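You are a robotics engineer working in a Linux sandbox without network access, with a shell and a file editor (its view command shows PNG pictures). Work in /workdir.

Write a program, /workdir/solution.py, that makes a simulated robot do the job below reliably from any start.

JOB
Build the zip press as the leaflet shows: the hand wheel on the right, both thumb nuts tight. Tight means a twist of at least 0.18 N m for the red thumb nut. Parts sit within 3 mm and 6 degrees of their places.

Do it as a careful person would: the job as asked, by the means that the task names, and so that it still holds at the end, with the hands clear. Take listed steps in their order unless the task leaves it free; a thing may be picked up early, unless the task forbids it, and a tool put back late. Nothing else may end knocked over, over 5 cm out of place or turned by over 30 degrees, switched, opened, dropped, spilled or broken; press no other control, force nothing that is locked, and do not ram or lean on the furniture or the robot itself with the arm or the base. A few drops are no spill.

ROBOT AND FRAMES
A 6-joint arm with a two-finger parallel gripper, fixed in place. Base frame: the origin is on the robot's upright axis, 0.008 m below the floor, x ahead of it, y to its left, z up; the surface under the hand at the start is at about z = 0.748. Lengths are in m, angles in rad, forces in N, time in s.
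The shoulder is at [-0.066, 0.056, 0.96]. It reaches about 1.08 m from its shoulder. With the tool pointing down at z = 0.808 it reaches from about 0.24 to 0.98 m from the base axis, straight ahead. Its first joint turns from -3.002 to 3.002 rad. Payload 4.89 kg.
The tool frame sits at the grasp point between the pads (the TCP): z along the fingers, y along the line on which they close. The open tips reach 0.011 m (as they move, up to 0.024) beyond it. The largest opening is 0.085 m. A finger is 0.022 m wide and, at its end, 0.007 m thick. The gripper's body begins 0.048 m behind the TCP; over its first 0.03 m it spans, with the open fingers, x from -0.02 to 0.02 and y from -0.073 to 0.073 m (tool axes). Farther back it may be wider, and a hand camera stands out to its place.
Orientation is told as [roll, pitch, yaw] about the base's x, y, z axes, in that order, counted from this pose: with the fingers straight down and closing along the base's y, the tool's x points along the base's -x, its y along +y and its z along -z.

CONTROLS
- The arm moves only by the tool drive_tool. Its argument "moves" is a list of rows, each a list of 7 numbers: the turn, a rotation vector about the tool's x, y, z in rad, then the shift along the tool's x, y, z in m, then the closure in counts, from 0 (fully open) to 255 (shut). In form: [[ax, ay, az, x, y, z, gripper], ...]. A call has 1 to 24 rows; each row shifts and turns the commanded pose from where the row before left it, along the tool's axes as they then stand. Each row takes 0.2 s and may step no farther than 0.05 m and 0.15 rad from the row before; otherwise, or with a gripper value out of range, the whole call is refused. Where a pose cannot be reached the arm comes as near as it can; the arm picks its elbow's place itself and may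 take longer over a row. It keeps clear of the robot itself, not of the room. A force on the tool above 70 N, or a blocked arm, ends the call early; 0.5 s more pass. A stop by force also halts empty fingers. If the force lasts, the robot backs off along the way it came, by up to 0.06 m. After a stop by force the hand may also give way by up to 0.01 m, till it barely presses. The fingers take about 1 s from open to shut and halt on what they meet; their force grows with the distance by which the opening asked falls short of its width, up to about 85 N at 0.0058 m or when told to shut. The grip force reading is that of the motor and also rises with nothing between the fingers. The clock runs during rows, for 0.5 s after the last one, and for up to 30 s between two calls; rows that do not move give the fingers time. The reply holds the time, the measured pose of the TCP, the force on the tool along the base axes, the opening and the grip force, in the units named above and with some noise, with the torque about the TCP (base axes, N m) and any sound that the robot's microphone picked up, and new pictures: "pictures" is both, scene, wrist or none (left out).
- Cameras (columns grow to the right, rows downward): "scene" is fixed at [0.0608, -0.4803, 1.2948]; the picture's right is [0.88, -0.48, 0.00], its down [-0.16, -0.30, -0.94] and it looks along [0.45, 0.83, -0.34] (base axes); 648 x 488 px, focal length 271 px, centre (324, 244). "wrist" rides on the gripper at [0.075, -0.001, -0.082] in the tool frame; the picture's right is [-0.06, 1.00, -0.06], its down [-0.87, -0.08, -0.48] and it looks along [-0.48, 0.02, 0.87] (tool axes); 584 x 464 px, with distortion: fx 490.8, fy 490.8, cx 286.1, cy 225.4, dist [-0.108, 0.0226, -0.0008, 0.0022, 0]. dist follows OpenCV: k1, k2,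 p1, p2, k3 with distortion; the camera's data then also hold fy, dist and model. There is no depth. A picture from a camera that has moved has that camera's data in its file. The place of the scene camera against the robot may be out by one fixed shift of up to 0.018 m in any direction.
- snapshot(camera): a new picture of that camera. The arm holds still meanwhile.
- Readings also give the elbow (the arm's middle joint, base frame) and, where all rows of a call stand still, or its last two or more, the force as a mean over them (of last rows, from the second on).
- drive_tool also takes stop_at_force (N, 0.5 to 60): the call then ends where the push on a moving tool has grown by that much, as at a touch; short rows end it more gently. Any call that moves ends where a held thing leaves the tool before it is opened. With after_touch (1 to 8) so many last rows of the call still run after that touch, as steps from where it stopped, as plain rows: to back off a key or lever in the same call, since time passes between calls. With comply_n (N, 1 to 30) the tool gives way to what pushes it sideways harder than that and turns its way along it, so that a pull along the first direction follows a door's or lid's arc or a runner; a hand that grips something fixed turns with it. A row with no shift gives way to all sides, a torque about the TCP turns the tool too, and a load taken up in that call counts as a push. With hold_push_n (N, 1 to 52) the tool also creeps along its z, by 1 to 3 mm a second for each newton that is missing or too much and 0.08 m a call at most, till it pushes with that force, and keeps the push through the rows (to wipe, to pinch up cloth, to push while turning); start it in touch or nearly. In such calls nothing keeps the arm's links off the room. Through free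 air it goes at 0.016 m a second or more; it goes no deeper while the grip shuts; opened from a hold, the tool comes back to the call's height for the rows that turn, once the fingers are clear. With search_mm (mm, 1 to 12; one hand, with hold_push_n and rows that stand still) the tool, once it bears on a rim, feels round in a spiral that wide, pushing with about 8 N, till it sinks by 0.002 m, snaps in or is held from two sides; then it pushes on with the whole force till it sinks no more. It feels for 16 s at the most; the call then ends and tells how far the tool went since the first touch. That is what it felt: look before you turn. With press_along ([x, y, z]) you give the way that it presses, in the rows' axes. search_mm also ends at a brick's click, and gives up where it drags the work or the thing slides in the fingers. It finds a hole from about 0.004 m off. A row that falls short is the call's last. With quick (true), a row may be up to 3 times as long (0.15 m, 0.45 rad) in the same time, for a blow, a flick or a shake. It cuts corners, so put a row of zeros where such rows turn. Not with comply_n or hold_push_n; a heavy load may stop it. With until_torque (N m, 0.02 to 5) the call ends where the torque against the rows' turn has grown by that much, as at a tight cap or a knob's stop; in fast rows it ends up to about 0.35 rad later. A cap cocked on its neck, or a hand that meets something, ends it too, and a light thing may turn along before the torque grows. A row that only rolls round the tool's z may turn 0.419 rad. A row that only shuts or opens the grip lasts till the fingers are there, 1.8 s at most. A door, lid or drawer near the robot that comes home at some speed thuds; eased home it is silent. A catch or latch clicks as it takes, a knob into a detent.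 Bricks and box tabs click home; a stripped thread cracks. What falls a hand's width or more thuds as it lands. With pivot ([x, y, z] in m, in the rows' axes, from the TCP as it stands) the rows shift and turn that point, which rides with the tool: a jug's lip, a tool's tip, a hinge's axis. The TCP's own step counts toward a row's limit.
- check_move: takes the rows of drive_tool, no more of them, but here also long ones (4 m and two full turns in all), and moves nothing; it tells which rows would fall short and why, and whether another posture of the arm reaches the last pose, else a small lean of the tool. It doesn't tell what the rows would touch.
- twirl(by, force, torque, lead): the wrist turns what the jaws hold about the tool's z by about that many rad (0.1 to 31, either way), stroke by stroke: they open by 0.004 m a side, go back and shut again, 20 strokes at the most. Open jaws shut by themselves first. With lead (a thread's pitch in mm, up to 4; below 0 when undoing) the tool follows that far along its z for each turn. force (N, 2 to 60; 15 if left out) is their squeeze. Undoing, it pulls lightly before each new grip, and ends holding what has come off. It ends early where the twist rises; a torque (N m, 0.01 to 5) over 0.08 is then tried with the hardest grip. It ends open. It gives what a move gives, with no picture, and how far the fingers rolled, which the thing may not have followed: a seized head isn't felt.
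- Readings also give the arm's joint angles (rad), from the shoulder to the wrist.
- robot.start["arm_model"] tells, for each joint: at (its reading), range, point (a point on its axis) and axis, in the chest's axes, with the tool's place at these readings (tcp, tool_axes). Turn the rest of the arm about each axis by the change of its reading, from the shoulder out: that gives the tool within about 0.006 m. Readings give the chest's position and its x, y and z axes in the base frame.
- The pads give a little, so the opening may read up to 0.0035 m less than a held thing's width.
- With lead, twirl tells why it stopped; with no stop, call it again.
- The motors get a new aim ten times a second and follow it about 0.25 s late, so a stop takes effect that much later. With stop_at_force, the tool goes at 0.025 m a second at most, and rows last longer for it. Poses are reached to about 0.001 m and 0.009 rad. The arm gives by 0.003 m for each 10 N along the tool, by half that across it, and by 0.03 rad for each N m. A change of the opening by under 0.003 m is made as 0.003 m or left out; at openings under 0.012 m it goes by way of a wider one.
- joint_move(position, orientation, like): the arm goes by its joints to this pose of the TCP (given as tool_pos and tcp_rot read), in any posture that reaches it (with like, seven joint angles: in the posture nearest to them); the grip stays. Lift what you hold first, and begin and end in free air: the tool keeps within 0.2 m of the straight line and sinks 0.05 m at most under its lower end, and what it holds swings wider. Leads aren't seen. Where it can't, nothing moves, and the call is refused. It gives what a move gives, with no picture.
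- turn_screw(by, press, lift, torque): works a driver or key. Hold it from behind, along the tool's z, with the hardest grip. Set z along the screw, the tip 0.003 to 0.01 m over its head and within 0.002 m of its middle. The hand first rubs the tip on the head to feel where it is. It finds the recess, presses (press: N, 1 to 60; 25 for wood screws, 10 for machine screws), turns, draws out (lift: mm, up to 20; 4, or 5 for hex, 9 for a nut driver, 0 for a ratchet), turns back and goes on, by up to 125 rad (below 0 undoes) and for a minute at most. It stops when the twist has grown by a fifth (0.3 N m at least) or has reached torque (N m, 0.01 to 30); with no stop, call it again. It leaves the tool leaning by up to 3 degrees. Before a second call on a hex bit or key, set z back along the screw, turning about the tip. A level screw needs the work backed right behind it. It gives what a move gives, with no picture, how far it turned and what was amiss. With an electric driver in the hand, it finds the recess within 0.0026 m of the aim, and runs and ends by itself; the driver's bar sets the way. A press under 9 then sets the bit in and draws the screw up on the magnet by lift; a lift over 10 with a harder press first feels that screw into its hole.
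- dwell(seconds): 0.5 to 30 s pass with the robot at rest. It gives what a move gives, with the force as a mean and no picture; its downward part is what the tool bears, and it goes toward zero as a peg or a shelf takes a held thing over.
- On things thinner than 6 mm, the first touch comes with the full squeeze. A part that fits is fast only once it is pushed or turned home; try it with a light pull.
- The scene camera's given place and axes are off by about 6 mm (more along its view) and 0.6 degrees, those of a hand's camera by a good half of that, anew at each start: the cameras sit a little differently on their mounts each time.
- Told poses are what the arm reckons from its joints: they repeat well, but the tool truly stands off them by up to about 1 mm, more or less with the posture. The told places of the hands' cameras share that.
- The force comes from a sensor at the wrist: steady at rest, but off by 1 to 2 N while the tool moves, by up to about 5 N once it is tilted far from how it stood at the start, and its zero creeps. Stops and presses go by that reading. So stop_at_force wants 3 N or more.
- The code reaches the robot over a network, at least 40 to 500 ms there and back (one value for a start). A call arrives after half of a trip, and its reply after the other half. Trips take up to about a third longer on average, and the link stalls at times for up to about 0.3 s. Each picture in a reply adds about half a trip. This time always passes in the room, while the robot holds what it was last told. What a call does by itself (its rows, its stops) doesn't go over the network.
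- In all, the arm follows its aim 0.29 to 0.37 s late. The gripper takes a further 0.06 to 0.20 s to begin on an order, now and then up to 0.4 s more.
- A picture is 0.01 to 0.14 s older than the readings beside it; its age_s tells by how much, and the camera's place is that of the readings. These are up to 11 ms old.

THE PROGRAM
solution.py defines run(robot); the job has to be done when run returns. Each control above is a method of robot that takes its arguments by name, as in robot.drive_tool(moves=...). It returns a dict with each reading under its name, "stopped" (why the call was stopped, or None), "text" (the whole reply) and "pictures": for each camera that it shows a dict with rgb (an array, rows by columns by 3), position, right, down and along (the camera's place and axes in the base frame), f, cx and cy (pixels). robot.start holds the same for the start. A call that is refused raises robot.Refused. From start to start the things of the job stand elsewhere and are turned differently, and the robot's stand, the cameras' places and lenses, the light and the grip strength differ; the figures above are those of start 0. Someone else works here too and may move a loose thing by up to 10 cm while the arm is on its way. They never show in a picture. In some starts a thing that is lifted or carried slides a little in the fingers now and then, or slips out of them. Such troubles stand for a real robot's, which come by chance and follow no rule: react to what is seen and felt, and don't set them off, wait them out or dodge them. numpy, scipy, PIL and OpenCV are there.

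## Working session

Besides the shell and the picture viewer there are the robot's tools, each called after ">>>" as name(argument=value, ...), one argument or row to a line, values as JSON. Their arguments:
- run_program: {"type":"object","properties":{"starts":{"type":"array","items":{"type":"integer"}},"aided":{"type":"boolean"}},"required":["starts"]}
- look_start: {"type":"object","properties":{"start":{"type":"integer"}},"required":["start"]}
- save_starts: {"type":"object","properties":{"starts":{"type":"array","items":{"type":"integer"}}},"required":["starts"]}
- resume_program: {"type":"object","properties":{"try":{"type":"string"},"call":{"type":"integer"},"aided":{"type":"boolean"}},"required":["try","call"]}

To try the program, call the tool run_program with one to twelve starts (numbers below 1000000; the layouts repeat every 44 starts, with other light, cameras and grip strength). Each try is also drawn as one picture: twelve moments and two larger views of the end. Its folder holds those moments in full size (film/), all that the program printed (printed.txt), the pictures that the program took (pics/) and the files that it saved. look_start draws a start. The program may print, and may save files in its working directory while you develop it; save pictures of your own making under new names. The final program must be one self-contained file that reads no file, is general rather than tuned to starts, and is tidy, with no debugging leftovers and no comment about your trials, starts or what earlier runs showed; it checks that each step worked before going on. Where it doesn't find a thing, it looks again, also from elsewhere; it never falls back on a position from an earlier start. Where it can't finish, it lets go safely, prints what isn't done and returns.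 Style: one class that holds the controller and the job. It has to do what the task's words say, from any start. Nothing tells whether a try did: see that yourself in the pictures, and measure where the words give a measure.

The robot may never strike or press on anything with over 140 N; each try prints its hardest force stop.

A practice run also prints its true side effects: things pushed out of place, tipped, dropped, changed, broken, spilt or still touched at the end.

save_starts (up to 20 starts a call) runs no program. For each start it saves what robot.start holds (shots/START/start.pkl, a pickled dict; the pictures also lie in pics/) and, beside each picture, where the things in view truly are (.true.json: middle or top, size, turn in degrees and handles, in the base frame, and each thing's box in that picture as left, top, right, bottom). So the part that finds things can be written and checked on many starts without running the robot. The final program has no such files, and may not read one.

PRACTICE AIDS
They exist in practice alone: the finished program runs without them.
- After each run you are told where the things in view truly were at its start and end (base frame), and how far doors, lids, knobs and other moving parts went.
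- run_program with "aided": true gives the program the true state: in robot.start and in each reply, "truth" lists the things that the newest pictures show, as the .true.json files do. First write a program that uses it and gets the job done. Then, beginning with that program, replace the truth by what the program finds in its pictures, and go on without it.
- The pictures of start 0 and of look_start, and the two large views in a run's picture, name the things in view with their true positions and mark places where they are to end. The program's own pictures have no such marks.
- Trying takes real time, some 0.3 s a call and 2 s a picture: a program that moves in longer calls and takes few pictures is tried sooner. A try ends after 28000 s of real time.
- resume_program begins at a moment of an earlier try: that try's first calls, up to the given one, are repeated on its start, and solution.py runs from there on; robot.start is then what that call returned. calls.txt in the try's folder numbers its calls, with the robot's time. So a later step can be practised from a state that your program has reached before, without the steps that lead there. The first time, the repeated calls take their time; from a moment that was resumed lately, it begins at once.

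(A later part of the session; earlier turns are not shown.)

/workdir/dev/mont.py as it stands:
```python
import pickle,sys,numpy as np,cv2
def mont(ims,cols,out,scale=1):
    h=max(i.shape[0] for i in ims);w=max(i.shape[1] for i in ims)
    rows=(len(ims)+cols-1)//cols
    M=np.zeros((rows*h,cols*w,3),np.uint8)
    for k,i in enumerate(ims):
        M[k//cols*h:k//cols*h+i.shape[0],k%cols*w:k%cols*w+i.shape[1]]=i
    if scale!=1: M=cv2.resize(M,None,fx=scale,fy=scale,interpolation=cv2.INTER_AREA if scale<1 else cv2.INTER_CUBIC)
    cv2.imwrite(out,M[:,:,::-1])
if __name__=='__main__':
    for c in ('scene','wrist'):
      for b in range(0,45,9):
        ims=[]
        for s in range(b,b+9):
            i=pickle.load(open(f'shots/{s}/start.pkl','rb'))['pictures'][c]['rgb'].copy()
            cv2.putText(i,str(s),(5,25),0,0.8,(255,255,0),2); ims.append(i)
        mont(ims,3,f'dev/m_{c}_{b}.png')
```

>>> look_start(
  start=10,
)

```text
t: 0.0
tool_pos: [0.2011, 0.405, 1.0499]
tcp_rot: [0.0, 0.0, 0.0]
contact_force: [0.0, 0.0, 0.0]
ft_torque: [0.0, 0.0, 0.0]
gripper_width: 0.0851
gripper_force: 0.0
joint angles: [0.918, -0.176, 0.0, 1.97, 1.792, 1.571, 0.918]
elbow: [0.009, -0.0549, 1.378]
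chest position: [-0.0002, 0.0, 0.9599]
chest axes: [[1.0, 0.0, 0.0], [0.0, 1.0, 0.0], [0.0, 0.0, 1.0]]
pictures: runs/004_start10/pics/000_scene.png, runs/004_start10/pics/000_wrist.png
```

View /workdir/runs/004_start10/pics/000_scene.png

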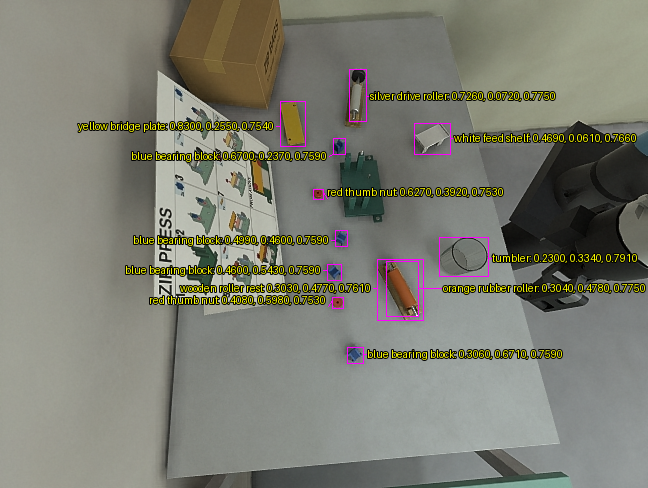

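```bash
cd /workdir && cat > dev/base.py <<'E'
import numpy as np, cv2, pickle
from scipy.spatial.transform import Rotation as Rot
R0=np.diag([-1.,1.,-1.])
def rz(a): return Rot.from_rotvec([0,0,a]).as_matrix()
def Rof(rpy): return Rot.from_euler('xyz',rpy).as_matrix()@R0
def rpy(R): return Rot.from_matrix(R@R0).as_euler('xyz')
def rays(p,uv):
    uv=np.asarray(uv,float).reshape(-1,1,2)
    K=np.array([[p['f'],0,p['cx']],[0,p.get('fy',p['f']),p['cy']],[0,0,1.]])
    n=cv2.undistortPoints(uv,K,np.array(p.get('dist',np.zeros(5)),float)).reshape(-1,2)
    return n[:,:1]*np.array(p['right'])+n[:,1:]*np.array(p['down'])+np.array(p['along'])
def onplane(p,uv,z):
    d=rays(p,uv); o=np.array(p['position']); return o+d*((z-o[2])/d[:,2:])
class B:
    def __init__(s,robot):
        s.r=robot; s.last=robot.start; s.g=0; s.log=[]
        w=robot.start['pictures'].get('wrist') if robot.start.get('pictures') else None
        if w is None:
            s.last=robot.snapshot(camera='wrist'); w=s.last['pictures']['wrist']
            if 'tool_pos' not in s.last: s.last=robot.start
        s.cp=s.R.T@(np.array(w['position'])-s.p); s.cR=s.R.T@np.array([w['right'],w['down'],w['along']]).T
    @property
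    def p(s): return np.array(s.last['tool_pos'])
    @property
    def R(s): return Rof(s.last['tcp_rot'])
    def go(s,p,R=None,g=None,step=0.045,**kw):
        if R is None: R=s.R
        if g is not None: s.g=g
        p0,Ra=s.p,s.R; p=np.array(p,float)
        rv=Rot.from_matrix(Ra.T@R).as_rotvec()
        n=int(max(1,np.ceil(np.linalg.norm(p-p0)/step),np.ceil(np.linalg.norm(rv)/0.14)))
        rows=[]
        for i in range(n):
            Ri=Ra@Rot.from_rotvec(rv*i/n).as_matrix()
            rows.append([*map(float,rv/n),*map(float,Ri.T@(p-p0)/n),s.g])
        for i in range(0,n,24):
            s.last=s.r.drive_tool(moves=rows[i:i+24],**kw)
            if s.last['stopped']: print('stopped',s.last['stopped']);break
        return s.last
    def snap(s,tag='',cam='wrist'):
        r=s.r.snapshot(camera=cam); s.log.append((tag,r['pictures'][cam],s.last['tool_pos'],s.last['tcp_rot'],r.get('truth'))); return r
    def campose(s,target,az,el,dist):
        # camera looks along heading az, el below horizontal
        al=np.array([np.cos(az)*np.cos(el),np.sin(az)*np.cos(el),-np.sin(el)])
        right=np.array([-np.sin(az),np.cos(az),0]); down=np.cross(al,right)
        R=np.array([right,down,al]).T@s.cR.T
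        u,_,v=np.linalg.svd(R);R=u@v
        return np.array(target)-al*dist-R@s.cp,R
    def save(s): pickle.dump(s.log,open('log.pkl','wb'))
E
python3 -c "
import sys; sys.path.insert(0,'dev')
from base import *
d=pickle.load(open('shots/10/start.pkl','rb'))
p=d['pictures']['scene']
print(onplane(p,[[362,188],[378,218],[371,157],[287,301],[268,148]],0.75))
"
```

```text
[[0.53600072 0.29542486 0.75      ]
 [0.45040976 0.34259891 0.75      ]
 [0.5719826  0.1987578  0.75      ]
 [0.50667174 0.66071369 0.75      ]
 [0.82816713 0.35535647 0.75      ]]
```

```bash
cd /workdir && cat dev/base.py > solution.py && cat >> solution.py <<'E'
def run(robot):
    b=B(robot)
    print({k:v for k,v in robot.start.items() if k not in('pictures','text')})
    D=np.radians
    az=D(46); u=np.array([-np.sin(az),np.cos(az),0]); f=np.array([np.cos(az),np.sin(az),0])
    c=np.array([0.70,0.55,0.87])
    r=b.go(*b.campose(c+[0,0,0.04],az,D(40),0.42)); print(r['text']); r=b.snap(); print(r.keys(), r.get('truth'))
    for du in (0.1,-0.1):
        for dz in (0.085,0.02,-0.05):
            b.go(*b.campose(c+u*du+[0,0,dz]+f*dz*0.5,az,D(35),0.21)); b.snap()
    c=np.array([0.536,0.295,0.78])
    b.go(*b.campose(c+[0,0,0.1],az,D(60),0.26))
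    for a,e in ((46,90),(46,60),(46,40),(0,50),(-44,50),(90,50),(136,50)):
        p,R=b.campose(c+[0,0,0.03],D(a),D(e),0.23)
        r=b.go(p,R); print(p,rpy(R),r['tool_pos'],r['tcp_rot']); b.snap()
    b.save()
E
```

```text
(no output)
```

>>> run_program(
  starts=[10],
  aided=true,
)

```text
start 10: the program ran to its end; ended at 31 s after 29 calls; force stops 0; side effects: none; picture: runs/005_start10/film.png
truly, at the start (base frame, m): blue bearing block middle [0.67, 0.237, 0.759], turned 173.0 degrees; blue bearing block middle [0.499, 0.46, 0.759], turned 9.0 degrees; blue bearing block middle [0.306, 0.671, 0.759], turned 165.0 degrees; blue bearing block middle [0.46, 0.543, 0.759], turned 78.0 degrees; silver drive roller middle [0.726, 0.072, 0.775], turned -60.0 degrees; orange rubber roller middle [0.304, 0.478, 0.775], turned -28.0 degrees; yellow bridge plate middle [0.83, 0.255, 0.754], turned -41.0 degrees; white feed shelf middle [0.469, 0.061, 0.766], turned -114.0 degrees; red thumb nut middle [0.627, 0.392, 0.753], turned 80.0 degrees; red thumb nut middle [0.408, 0.598, 0.753], turned -105.0 degrees; tumbler middle [0.23, 0.334, 0.791], turned -75.0 degrees; wooden roller rest middle [0.303, 0.477, 0.761], turned -28.0 degrees
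truly, at the end (base frame, m): blue bearing block middle [0.67, 0.237, 0.759], turned 173.0 degrees; blue bearing block middle [0.499, 0.46, 0.759], turned 9.0 degrees; blue bearing block middle [0.306, 0.671, 0.759], turned 165.0 degrees; blue bearing block middle [0.46, 0.543, 0.759], turned 78.0 degrees; silver drive roller middle [0.726, 0.072, 0.775], turned -60.0 degrees; orange rubber roller middle [0.304, 0.478, 0.775], turned -28.0 degrees; yellow bridge plate middle [0.83, 0.255, 0.754], turned -41.0 degrees; white feed shelf middle [0.469, 0.061, 0.766], turned -114.0 degrees; red thumb nut middle [0.627, 0.392, 0.753], turned 80.0 degrees; red thumb nut middle [0.408, 0.598, 0.753], turned -105.0 degrees; wooden roller rest middle [0.719, 0.084, 0.761], turned -60.0 degrees; tumbler middle [0.23, 0.334, 0.791], turned -75.0 degrees; leaflet middle [0.745, 0.591, 0.888], turned -44.0 degrees; wooden roller rest middle [0.303, 0.477, 0.761], turned -28.0 degrees
taken', 'truth', 'pictures']) [{'name': 'blue bearing block', 'centre': [0.67, 0.237, 0.759], 'size': [0.02, 0.028, 0.029], 'yaw': 173.0, 'tilt': 0, 'foot_top_z': [0.745, 0.774]}, {'name': 'blue bearing block', 'centre': [0.499, 0.46, 0.759], 'size': [0.02, 0.028, 0.029], 'yaw': 9.0, 'tilt': 0, 'foot_top_z': [0.745, 0.774]}, {'name': 'blue bearing block', 'centre': [0.306, 0.671, 0.759], 'size': [0.02, 0.028, 0.029], 'yaw': 165.0, 'tilt': 0, 'foot_top_z': [0.745, 0.774]}, {'name': 'blue bearing block', 'centre': [0.46, 0.543, 0.759], 'size': [0.02, 0.028, 0.029], 'yaw': 78.0, 'tilt': 0, 'foot_top_z': [0.745, 0.774]}, {'name': 'silver drive roller', 'centre': [0.726, 0.072, 0.775], 'size': [0.172, 0.043, 0.043], 'yaw': -60.0, 'tilt': 11, 'foot_top_z': [0.75, 0.8]}, {'name': 'orange rubber roller', 'centre':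 [0.304, 0.478, 0.775], 'size': [0.145, 0.029, 0.029], 'yaw': -28.0, 'tilt': 11, 'foot_top_z': [0.758, 0.792]}, {'name': 'yellow bridge plate', 'centre': [0.83, 0.255, 0.754], 'size': [0.147, 0.049, 0.019], 'yaw': -41.0, 'tilt': 0, 'foot_top_z': [0.745, 0.764]}, {'name': 'white feed shelf', 'centre': [0.469, 0.061, 0.766], 'size': [0.088, 0.049, 0.042], 'yaw': -114.0, 'tilt': 0, 'foot_top_z': [0.745, 0.787]}, {'name': 'red thumb nut', 'centre': [0.627, 0.392, 0.753], 'size': [0.025, 0.025, 0.016], 'yaw': 80.0, 'tilt': 0, 'foot_top_z': [0.745, 0.76]}, {'name': 'red thumb nut', 'centre': [0.408, 0.598, 0.753], 'size': [0.025, 0.025, 0.016], 'yaw': -105.0, 'tilt': 0, 'foot_top_z': [0.745, 0.76]}, {'name': 'leaflet', 'centre': [0.745, 0.591, 0.888], 'size': [0.452, 0.207, 0.286], 'yaw': -44.0, 'tilt': 0, 'foot_top_z': [0.745, 1.03]}]
[0.55287438 0.32127745 0.92963918] [0.06504619 0.51154668 0.81671896] [0.5522, 0.3212, 0.9282] [0.066, 0.517, 0.815]
[0.5084701  0.27529547 0.92892274] [ 0.0581121  -0.01201017  0.81494454] [0.5086, 0.2749, 0.9299] [0.061, -0.014, 0.813]
[0.48161054 0.24748159 0.91036219] [ 0.05369108 -0.36104929  0.81577707] [0.4816, 0.2476, 0.9102] [0.054, -0.358, 0.815]
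[0.48255703 0.30111544 0.92133387] [ 0.05597514 -0.18653018  0.01230568] [0.4824, 0.3009, 0.9213] [0.056, -0.19, 0.014]
[0.50180448 0.33652369 0.92133387] [ 0.05597514 -0.18653018 -0.75563919] [0.5016, 0.3369, 0.9214] [0.054, -0.187, -0.751]
[0.52988456 0.24155703 0.92133387] [ 0.05597514 -0.18653018  1.58310201] [0.5299, 0.2409, 0.9213] [0.055, -0.187, 1.581]
[0.57019552 0.25347631 0.92133387] [ 0.05597514 -0.18653018  2.38595346] [0.5707, 0.2535, 0.921] [0.058, -0.19, 2.389]
```

```bash
cd /workdir && ls runs/005_start10 runs/005_start10/pics; head -c 2500 runs/005_start10/printed.txt | tail -c 300; grep -n "dict_keys" -B14 runs/005_start10/printed.txt | cut -c1-200; cat runs/005_start10/calls.txt | head; cat > dev/mp.py <<'E'
import sys,glob,cv2
sys.path.insert(0,'dev')
from mont import mont
d=sys.argv[1]; cols=int(sys.argv[2]); idx=eval('list('+sys.argv[3]+')'); sc=float(sys.argv[4]) if len(sys.argv)>4 else 1
fs=sorted(glob.glob(d+'/pics/*.png'))
ims=[]
for i in idx:
    if i>=len(fs): continue
    im=cv2.imread(fs[i])[:,:,::-1].copy(); cv2.putText(im,f'{i}:'+fs[i].split('/')[-1][:-4],(5,20),0,0.6,(255,255,0),2); ims.append(im)
mont(ims,cols,'dev/m.png',sc)
E
python3 dev/mp.py runs/005_start10 3 "range(0,9)"
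```

```text
runs/005_start10:
calls.txt
film
film.png
log.pkl
pics
printed.txt
solution.py

runs/005_start10/pics:
000_scene.json
000_scene.png
000_wrist.json
000_wrist.png
002_wrist.json
002_wrist.png
004_wrist.json
004_wrist.png
007_wrist.json
007_wrist.png
009_wrist.json
009_wrist.png
011_wrist.json
011_wrist.png
013_wrist.json
013_wrist.png
016_wrist.json
016_wrist.png
019_wrist.json
019_wrist.png
022_wrist.json
022_wrist.png
024_wrist.json
024_wrist.png
026_wrist.json
026_wrist.png
029_wrist.json
029_wrist.png
031_wrist.json
031_wrist.png
034_wrist.json
034_wrist.png
 'arm_model': {'at': [0.91735, -0.17698, 0.0, 1.96995, 1.7928, 1.57062, 0.91752], 'range': [[-2.96706, 2.96706], [-1.65806, 1.95477], [0.0, 0.0], [0.03491, 2.86234], [-1.15192, 4.76475], [-2.96706, 2.96706], [-3.05433, 3.05433]], 'point': [[0.06, 0.0, 0.0], [-0.0496, 0.0839, 0.0], [-0.0496, 0.0839, 1-{'stopped': None, 't': 0.0, 'tool_pos': [0.2011, 0.405, 1.0499], 'tcp_rot': [0.0, 0.0, 0.0], 'contact_force': [0.0, 0.0, 0.0], 'ft_torque': [0.0, 0.0, 0.0], 'gripper_width': 0.0851, 'gripper_force':
2-t: 2.4
3-tool_pos: [0.5452, 0.3979, 1.1324]
4-tcp_rot: [0.054, -0.356, 0.819]
5-contact_force: [-0.9, -0.4, 0.8]
6-ft_torque: [-0.01, -0.1, -0.02]
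7-gripper_width: 0.0851
8-gripper_force: 0.1
9-joint angles: [0.394, 0.108, 0.0, 1.6, 2.012, 1.377, -0.403]
10-elbow: [0.0998, 0.0239, 1.3832]
11-joints allow a turn about the tool's z of: [3.316, -2.618]
12-chest position: [-0.0001, 0.0, 0.9599]
13-chest axes: [[1.0, -0.0001, 0.0], [0.0001, 1.0, 0.0], [0.0, 0.0, 1.0]]
14:dict_keys(['stopped', 'text', 'taken', 'truth', 'pictures']) [{'name': 'blue bearing block', 'centre': [0.67, 0.237, 0.759], 'size': [0.02, 0.028, 0.029], 'yaw': 173.0, 'tilt': 0, 'foot_top_z': [0.
1 2.4 s drive_tool
2 2.5 s snapshot
3 4.5 s drive_tool
4 4.6 s snapshot
5 5.9 s drive_tool
6 6.0 s snapshot
7 7.2 s drive_tool
8 7.3 s snapshot
9 9.4 s drive_tool
10 9.5 s snapshot
```

View /workdir/dev/m.png

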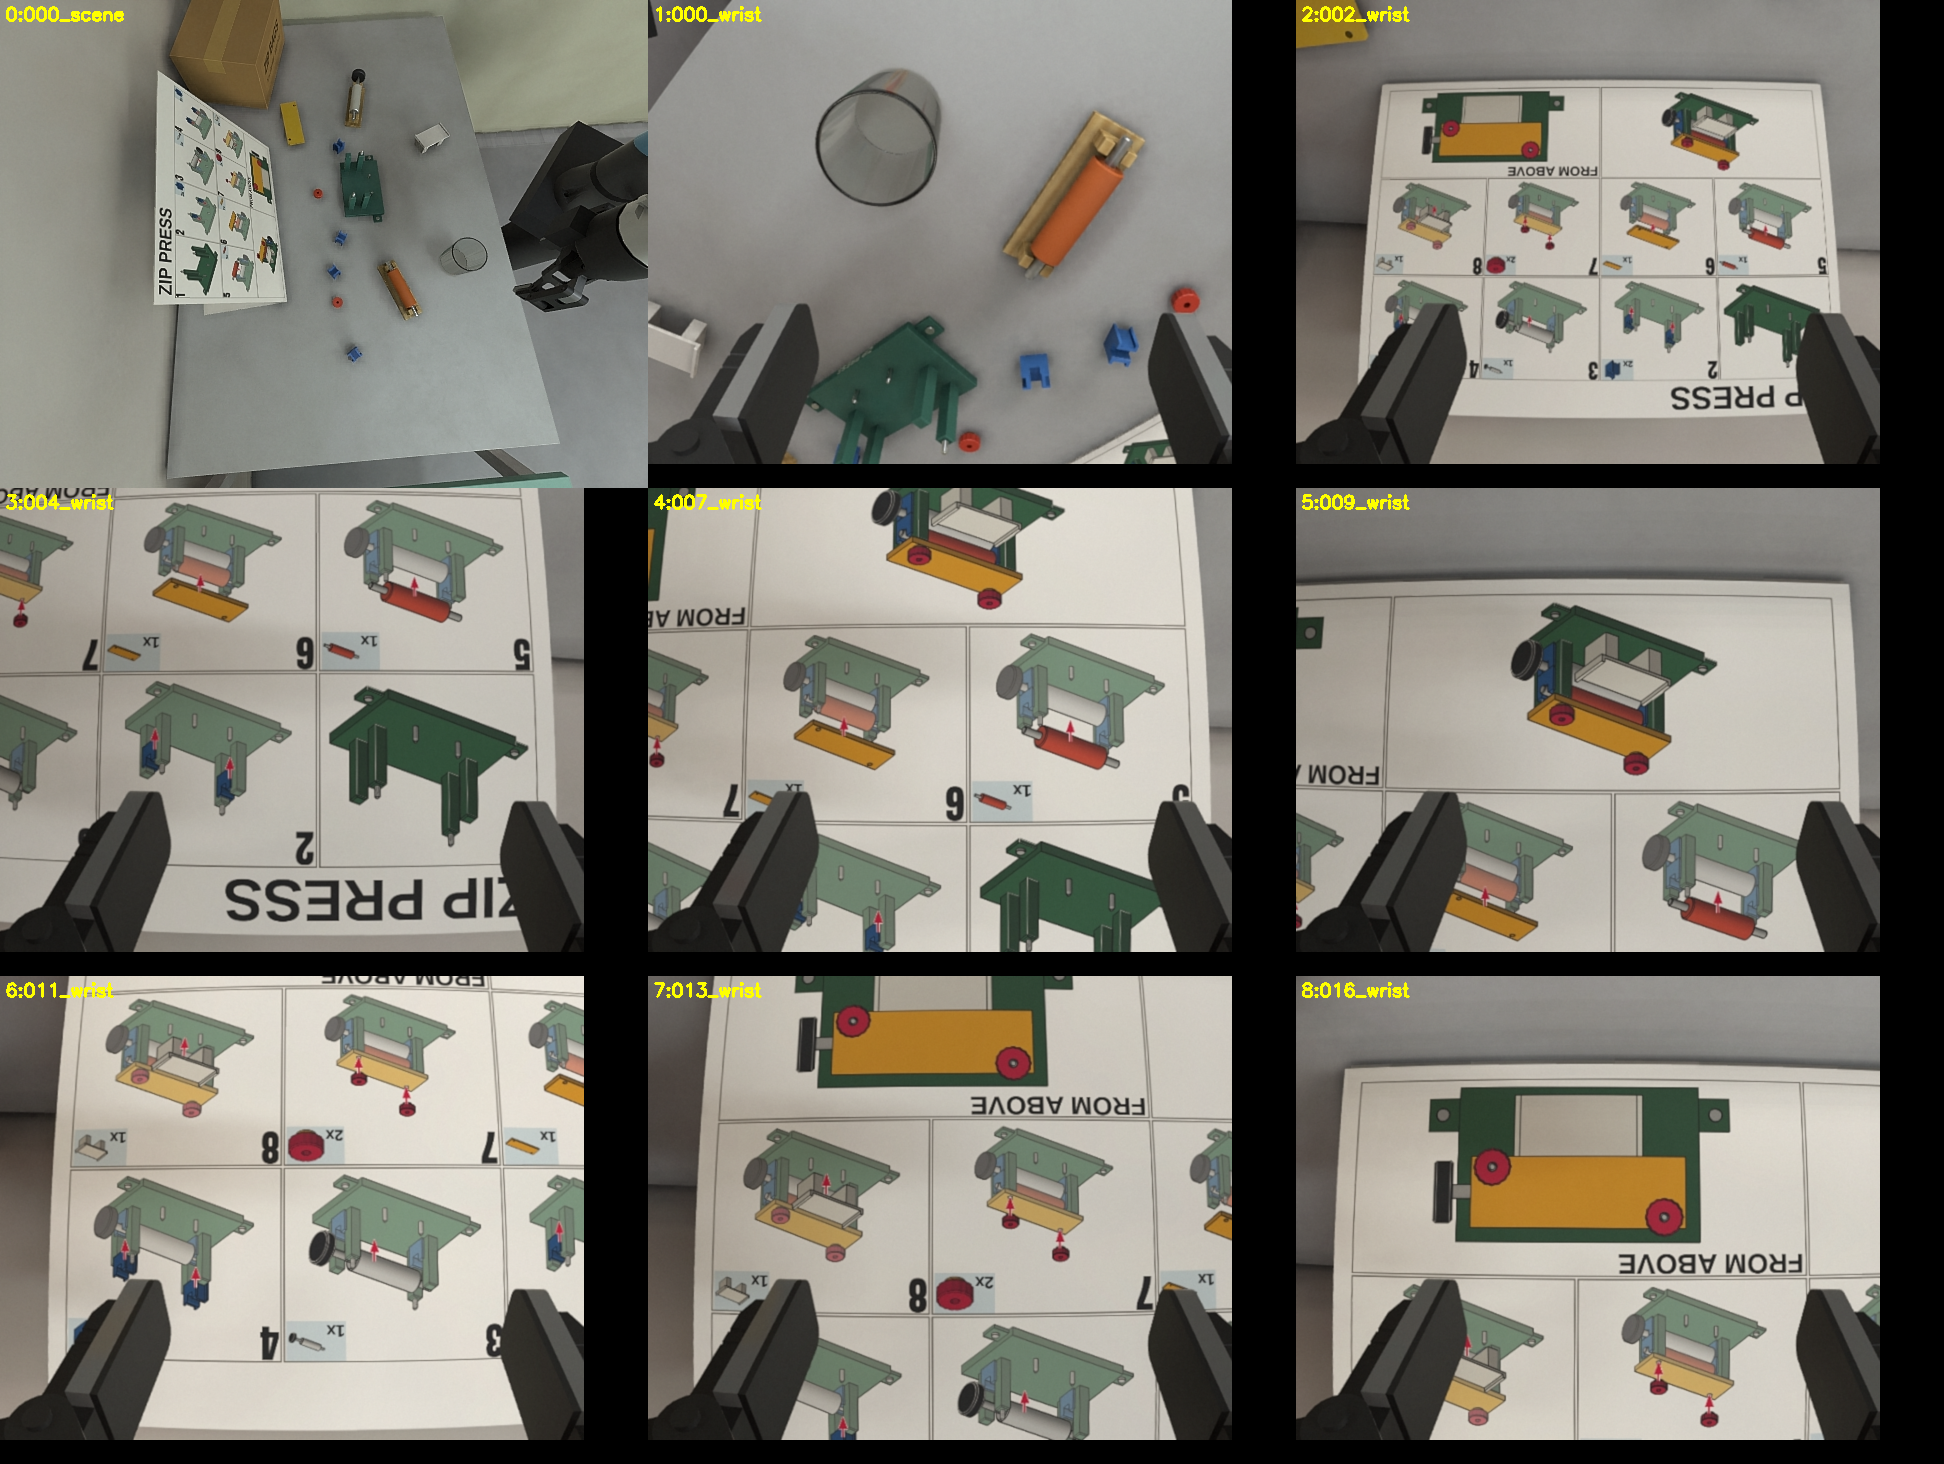

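```bash
cd /workdir && python3 dev/mp.py runs/005_start10 3 "range(9,16)"; python3 -c "
import cv2,numpy as np
import sys; sys.path.insert(0,'dev')
from mont import mont
def c(n,x0,y0,x1,y1):
    i=cv2.imread(f'runs/005_start10/pics/{n}_wrist.png')[y0:y1,x0:x1,::-1][::-1,::-1]
    return cv2.resize(i,None,fx=3,fy=3,interpolation=cv2.INTER_CUBIC)
mont([c('004',105,185,315,380),c('011',285,190,495,385),c('011',70,190,280,385),c('007',325,140,535,335),c('007',105,140,315,335),c('009',210,105,420,300)],3,'dev/m2.png')
"
```

```text
(no output)
```

View /workdir/dev/m.png

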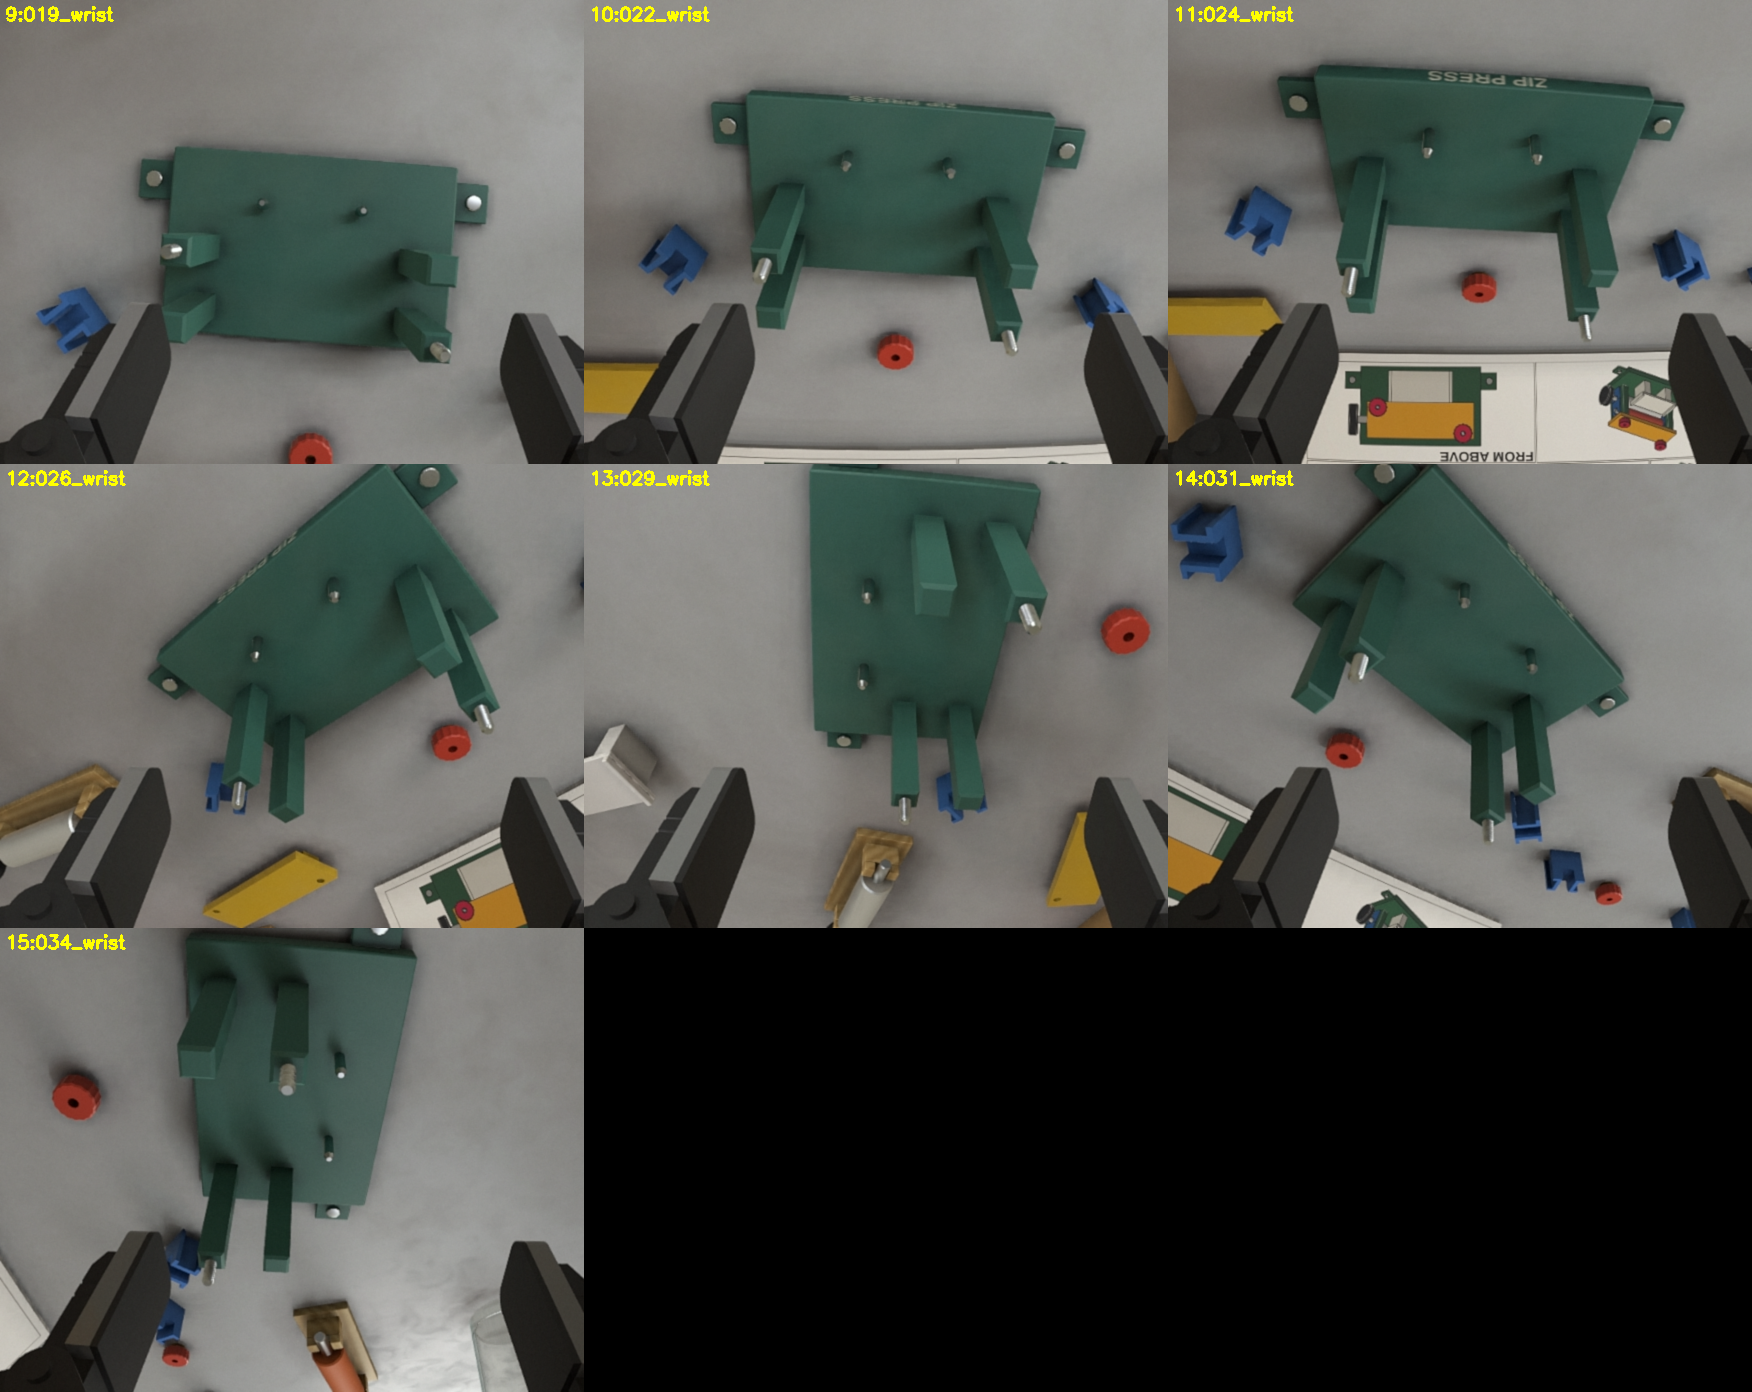

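View /workdir/dev/m2.png

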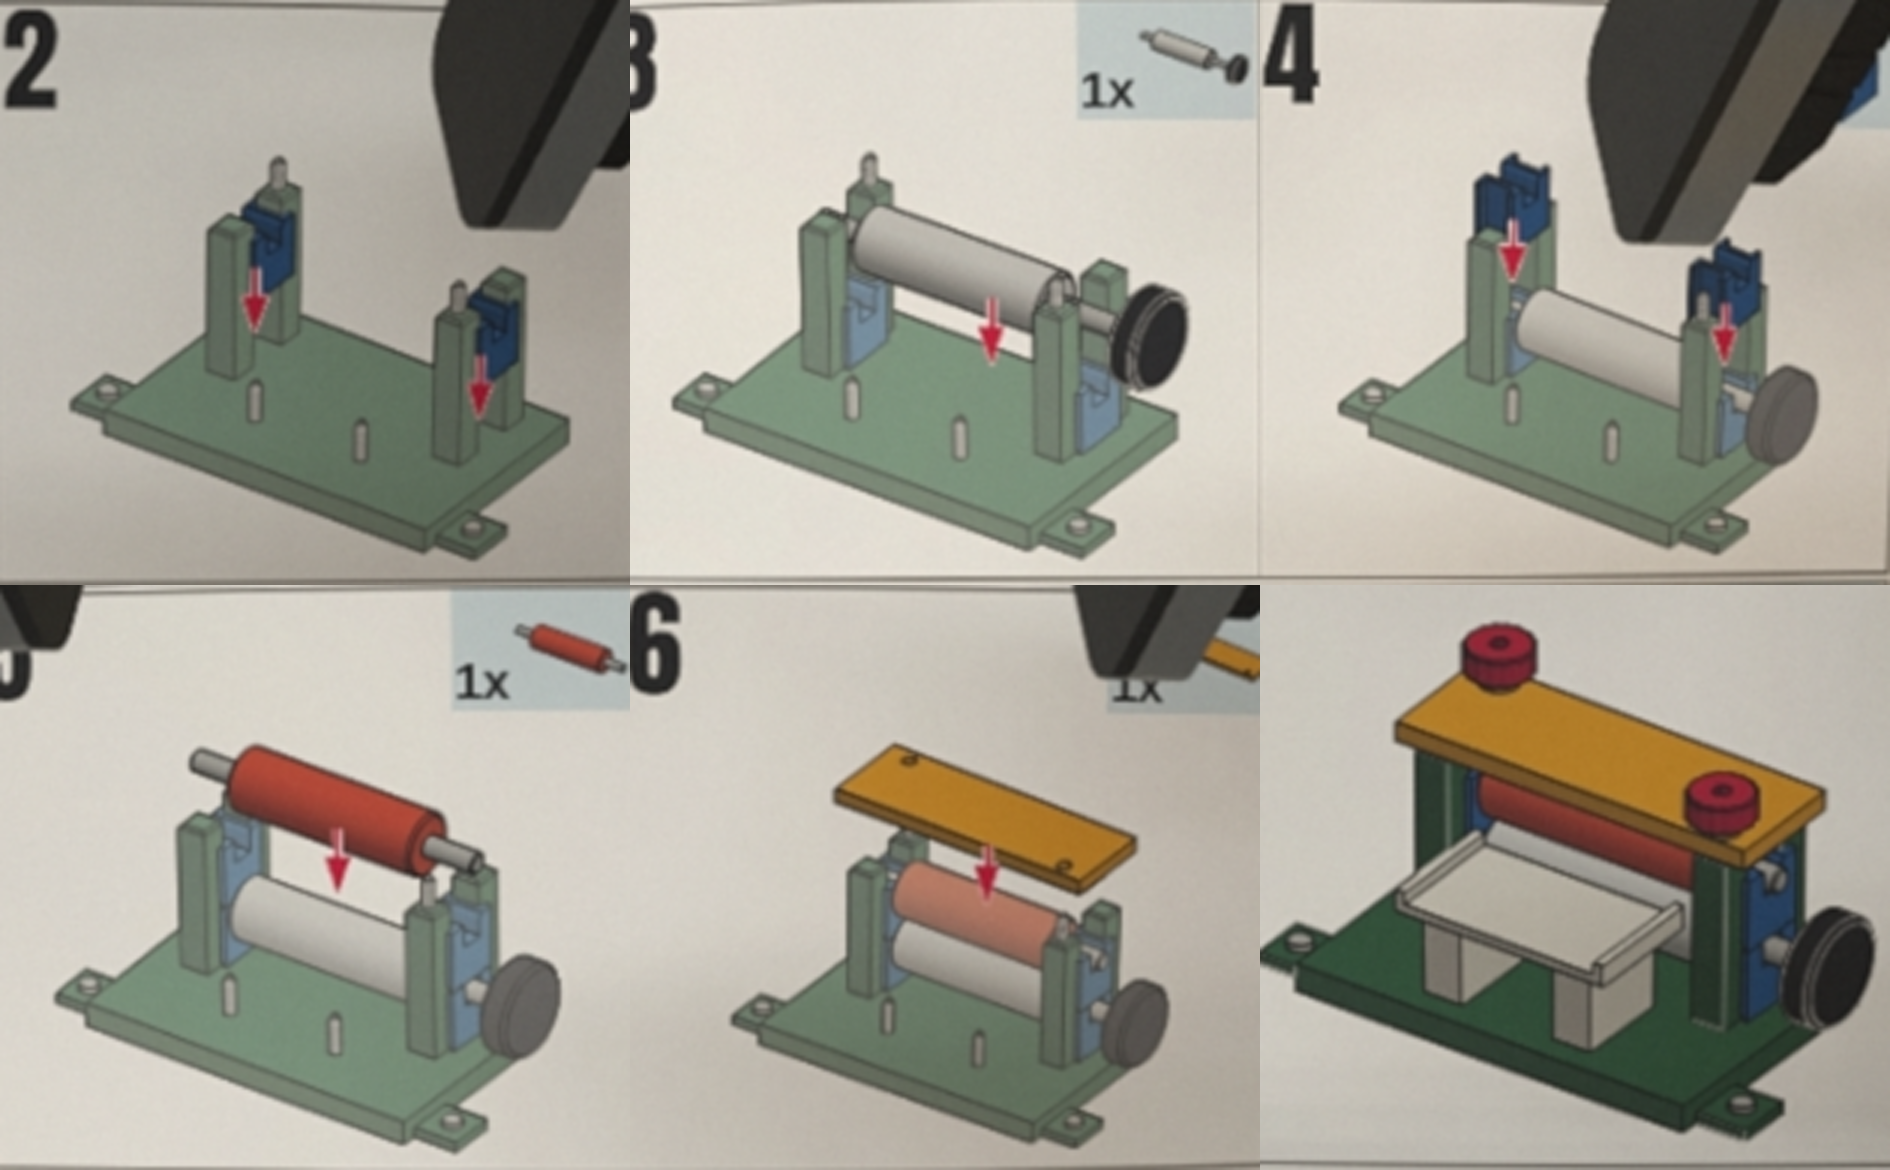

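```bash
cd /workdir && cat dev/base.py > solution.py && cat >> solution.py <<'E'
def run(robot):
    b=B(robot)
    D=np.radians
    def views(c,vs,tag):
        c=np.array(c)
        b.go([b.p[0],b.p[1],0.96])
        p,R=b.campose(c,D(vs[0][0]),D(vs[0][1]),vs[0][2])
        b.go([p[0],p[1],0.96],R)
        for a,e,d in vs:
            p,R=b.campose(c,D(a),D(e),d)
            r=b.go(p,R); b.last=robot.dwell(seconds=0.5); b.snap(tag)
    views([0.306,0.671,0.759],[(-15,90,0.15),(-15,55,0.15),(-15,30,0.15),(30,45,0.15),(75,30,0.15),(75,60,0.15)],'block')
    views([0.408,0.598,0.753],[(0,90,0.15),(-20,50,0.15),(-30,30,0.15)],'nut')
    views([0.304,0.478,0.775],[(62,90,0.19),(-28,60,0.2),(-28,35,0.2),(-70,45,0.2),(-118,40,0.2)],'orange')
    views([0.726,0.072,0.775],[(30,90,0.2),(30,55,0.2),(30,30,0.2),(75,40,0.2),(120,45,0.22)],'silver')
    views([0.83,0.255,0.754],[(49,90,0.2),(49,55,0.2),(20,30,0.19),(10,22,0.19)],'bridge')
    views([0.469,0.061,0.766],[(-24,90,0.18),(-24,50,0.17),(-24,28,0.17),(20,30,0.17),(66,28,0.17),(110,30,0.17),(156,35,0.17)],'shelf')
    b.save()
E
```

```text
(no output)
```

>>> run_program(
  starts=[10],
  aided=true,
)

```text
start 10: the program ran to its end; ended at 115 s after 102 calls; force stops 0; side effects: none; picture: runs/006_start10/film.png
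truly, at the start (base frame, m): blue bearing block middle [0.67, 0.237, 0.759], turned 173.0 degrees; blue bearing block middle [0.499, 0.46, 0.759], turned 9.0 degrees; blue bearing block middle [0.306, 0.671, 0.759], turned 165.0 degrees; blue bearing block middle [0.46, 0.543, 0.759], turned 78.0 degrees; silver drive roller middle [0.726, 0.072, 0.775], turned -60.0 degrees; orange rubber roller middle [0.304, 0.478, 0.775], turned -28.0 degrees; yellow bridge plate middle [0.83, 0.255, 0.754], turned -41.0 degrees; white feed shelf middle [0.469, 0.061, 0.766], turned -114.0 degrees; red thumb nut middle [0.627, 0.392, 0.753], turned 80.0 degrees; red thumb nut middle [0.408, 0.598, 0.753], turned -105.0 degrees; tumbler middle [0.23, 0.334, 0.791], turned -75.0 degrees; wooden roller rest middle [0.303, 0.477, 0.761], turned -28.0 degrees
truly, at the end (base frame, m): blue bearing block middle [0.67, 0.237, 0.759], turned 173.0 degrees; blue bearing block middle [0.499, 0.46, 0.759], turned 9.0 degrees; blue bearing block middle [0.306, 0.671, 0.759], turned 165.0 degrees; blue bearing block middle [0.46, 0.543, 0.759], turned 78.0 degrees; silver drive roller middle [0.726, 0.072, 0.775], turned -60.0 degrees; orange rubber roller middle [0.304, 0.478, 0.775], turned -28.0 degrees; yellow bridge plate middle [0.779, 0.26, 0.754], turned -42.0 degrees; white feed shelf middle [0.469, 0.061, 0.766], turned -114.0 degrees; red thumb nut middle [0.627, 0.392, 0.753], turned 80.0 degrees; red thumb nut middle [0.408, 0.598, 0.753], turned -105.0 degrees; wooden roller rest middle [0.719, 0.084, 0.761], turned -60.0 degrees; tumbler middle [0.23, 0.334, 0.791], turned -75.0 degrees; wooden roller rest middle [0.303, 0.477, 0.761], turned -28.0 degrees
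```

```bash
cd /workdir && cat > dev/crop.py <<'E'
import sys,pickle,cv2,numpy as np
sys.path.insert(0,'dev')
from mont import mont
L=pickle.load(open(sys.argv[1]+'/log.pkl','rb'))
idx=eval('list('+sys.argv[2]+')'); hw,hh=eval(sys.argv[3]); sc=float(sys.argv[4]); cols=int(sys.argv[5])
ims=[]
for i in idx:
    p=L[i][1]; cx,cy=int(p['cx']),int(p['cy'])
    im=cv2.resize(p['rgb'][max(0,cy-hh):cy+hh,max(0,cx-hw):cx+hw],None,fx=sc,fy=sc,interpolation=cv2.INTER_CUBIC)
    im=(255*(im/255.)**0.7).astype(np.uint8)
    cv2.putText(im,str(i),(5,20),0,0.6,(255,255,0),2); ims.append(im)
mont(ims,cols,sys.argv[6] if len(sys.argv)>6 else 'dev/m.png')
E
python3 dev/crop.py runs/006_start10 "range(9)" "85,85" 3 3; python3 dev/crop.py runs/006_start10 "range(9,30)" "240,170" 0.95 4 dev/m2.png
```

```text
(no output)
```

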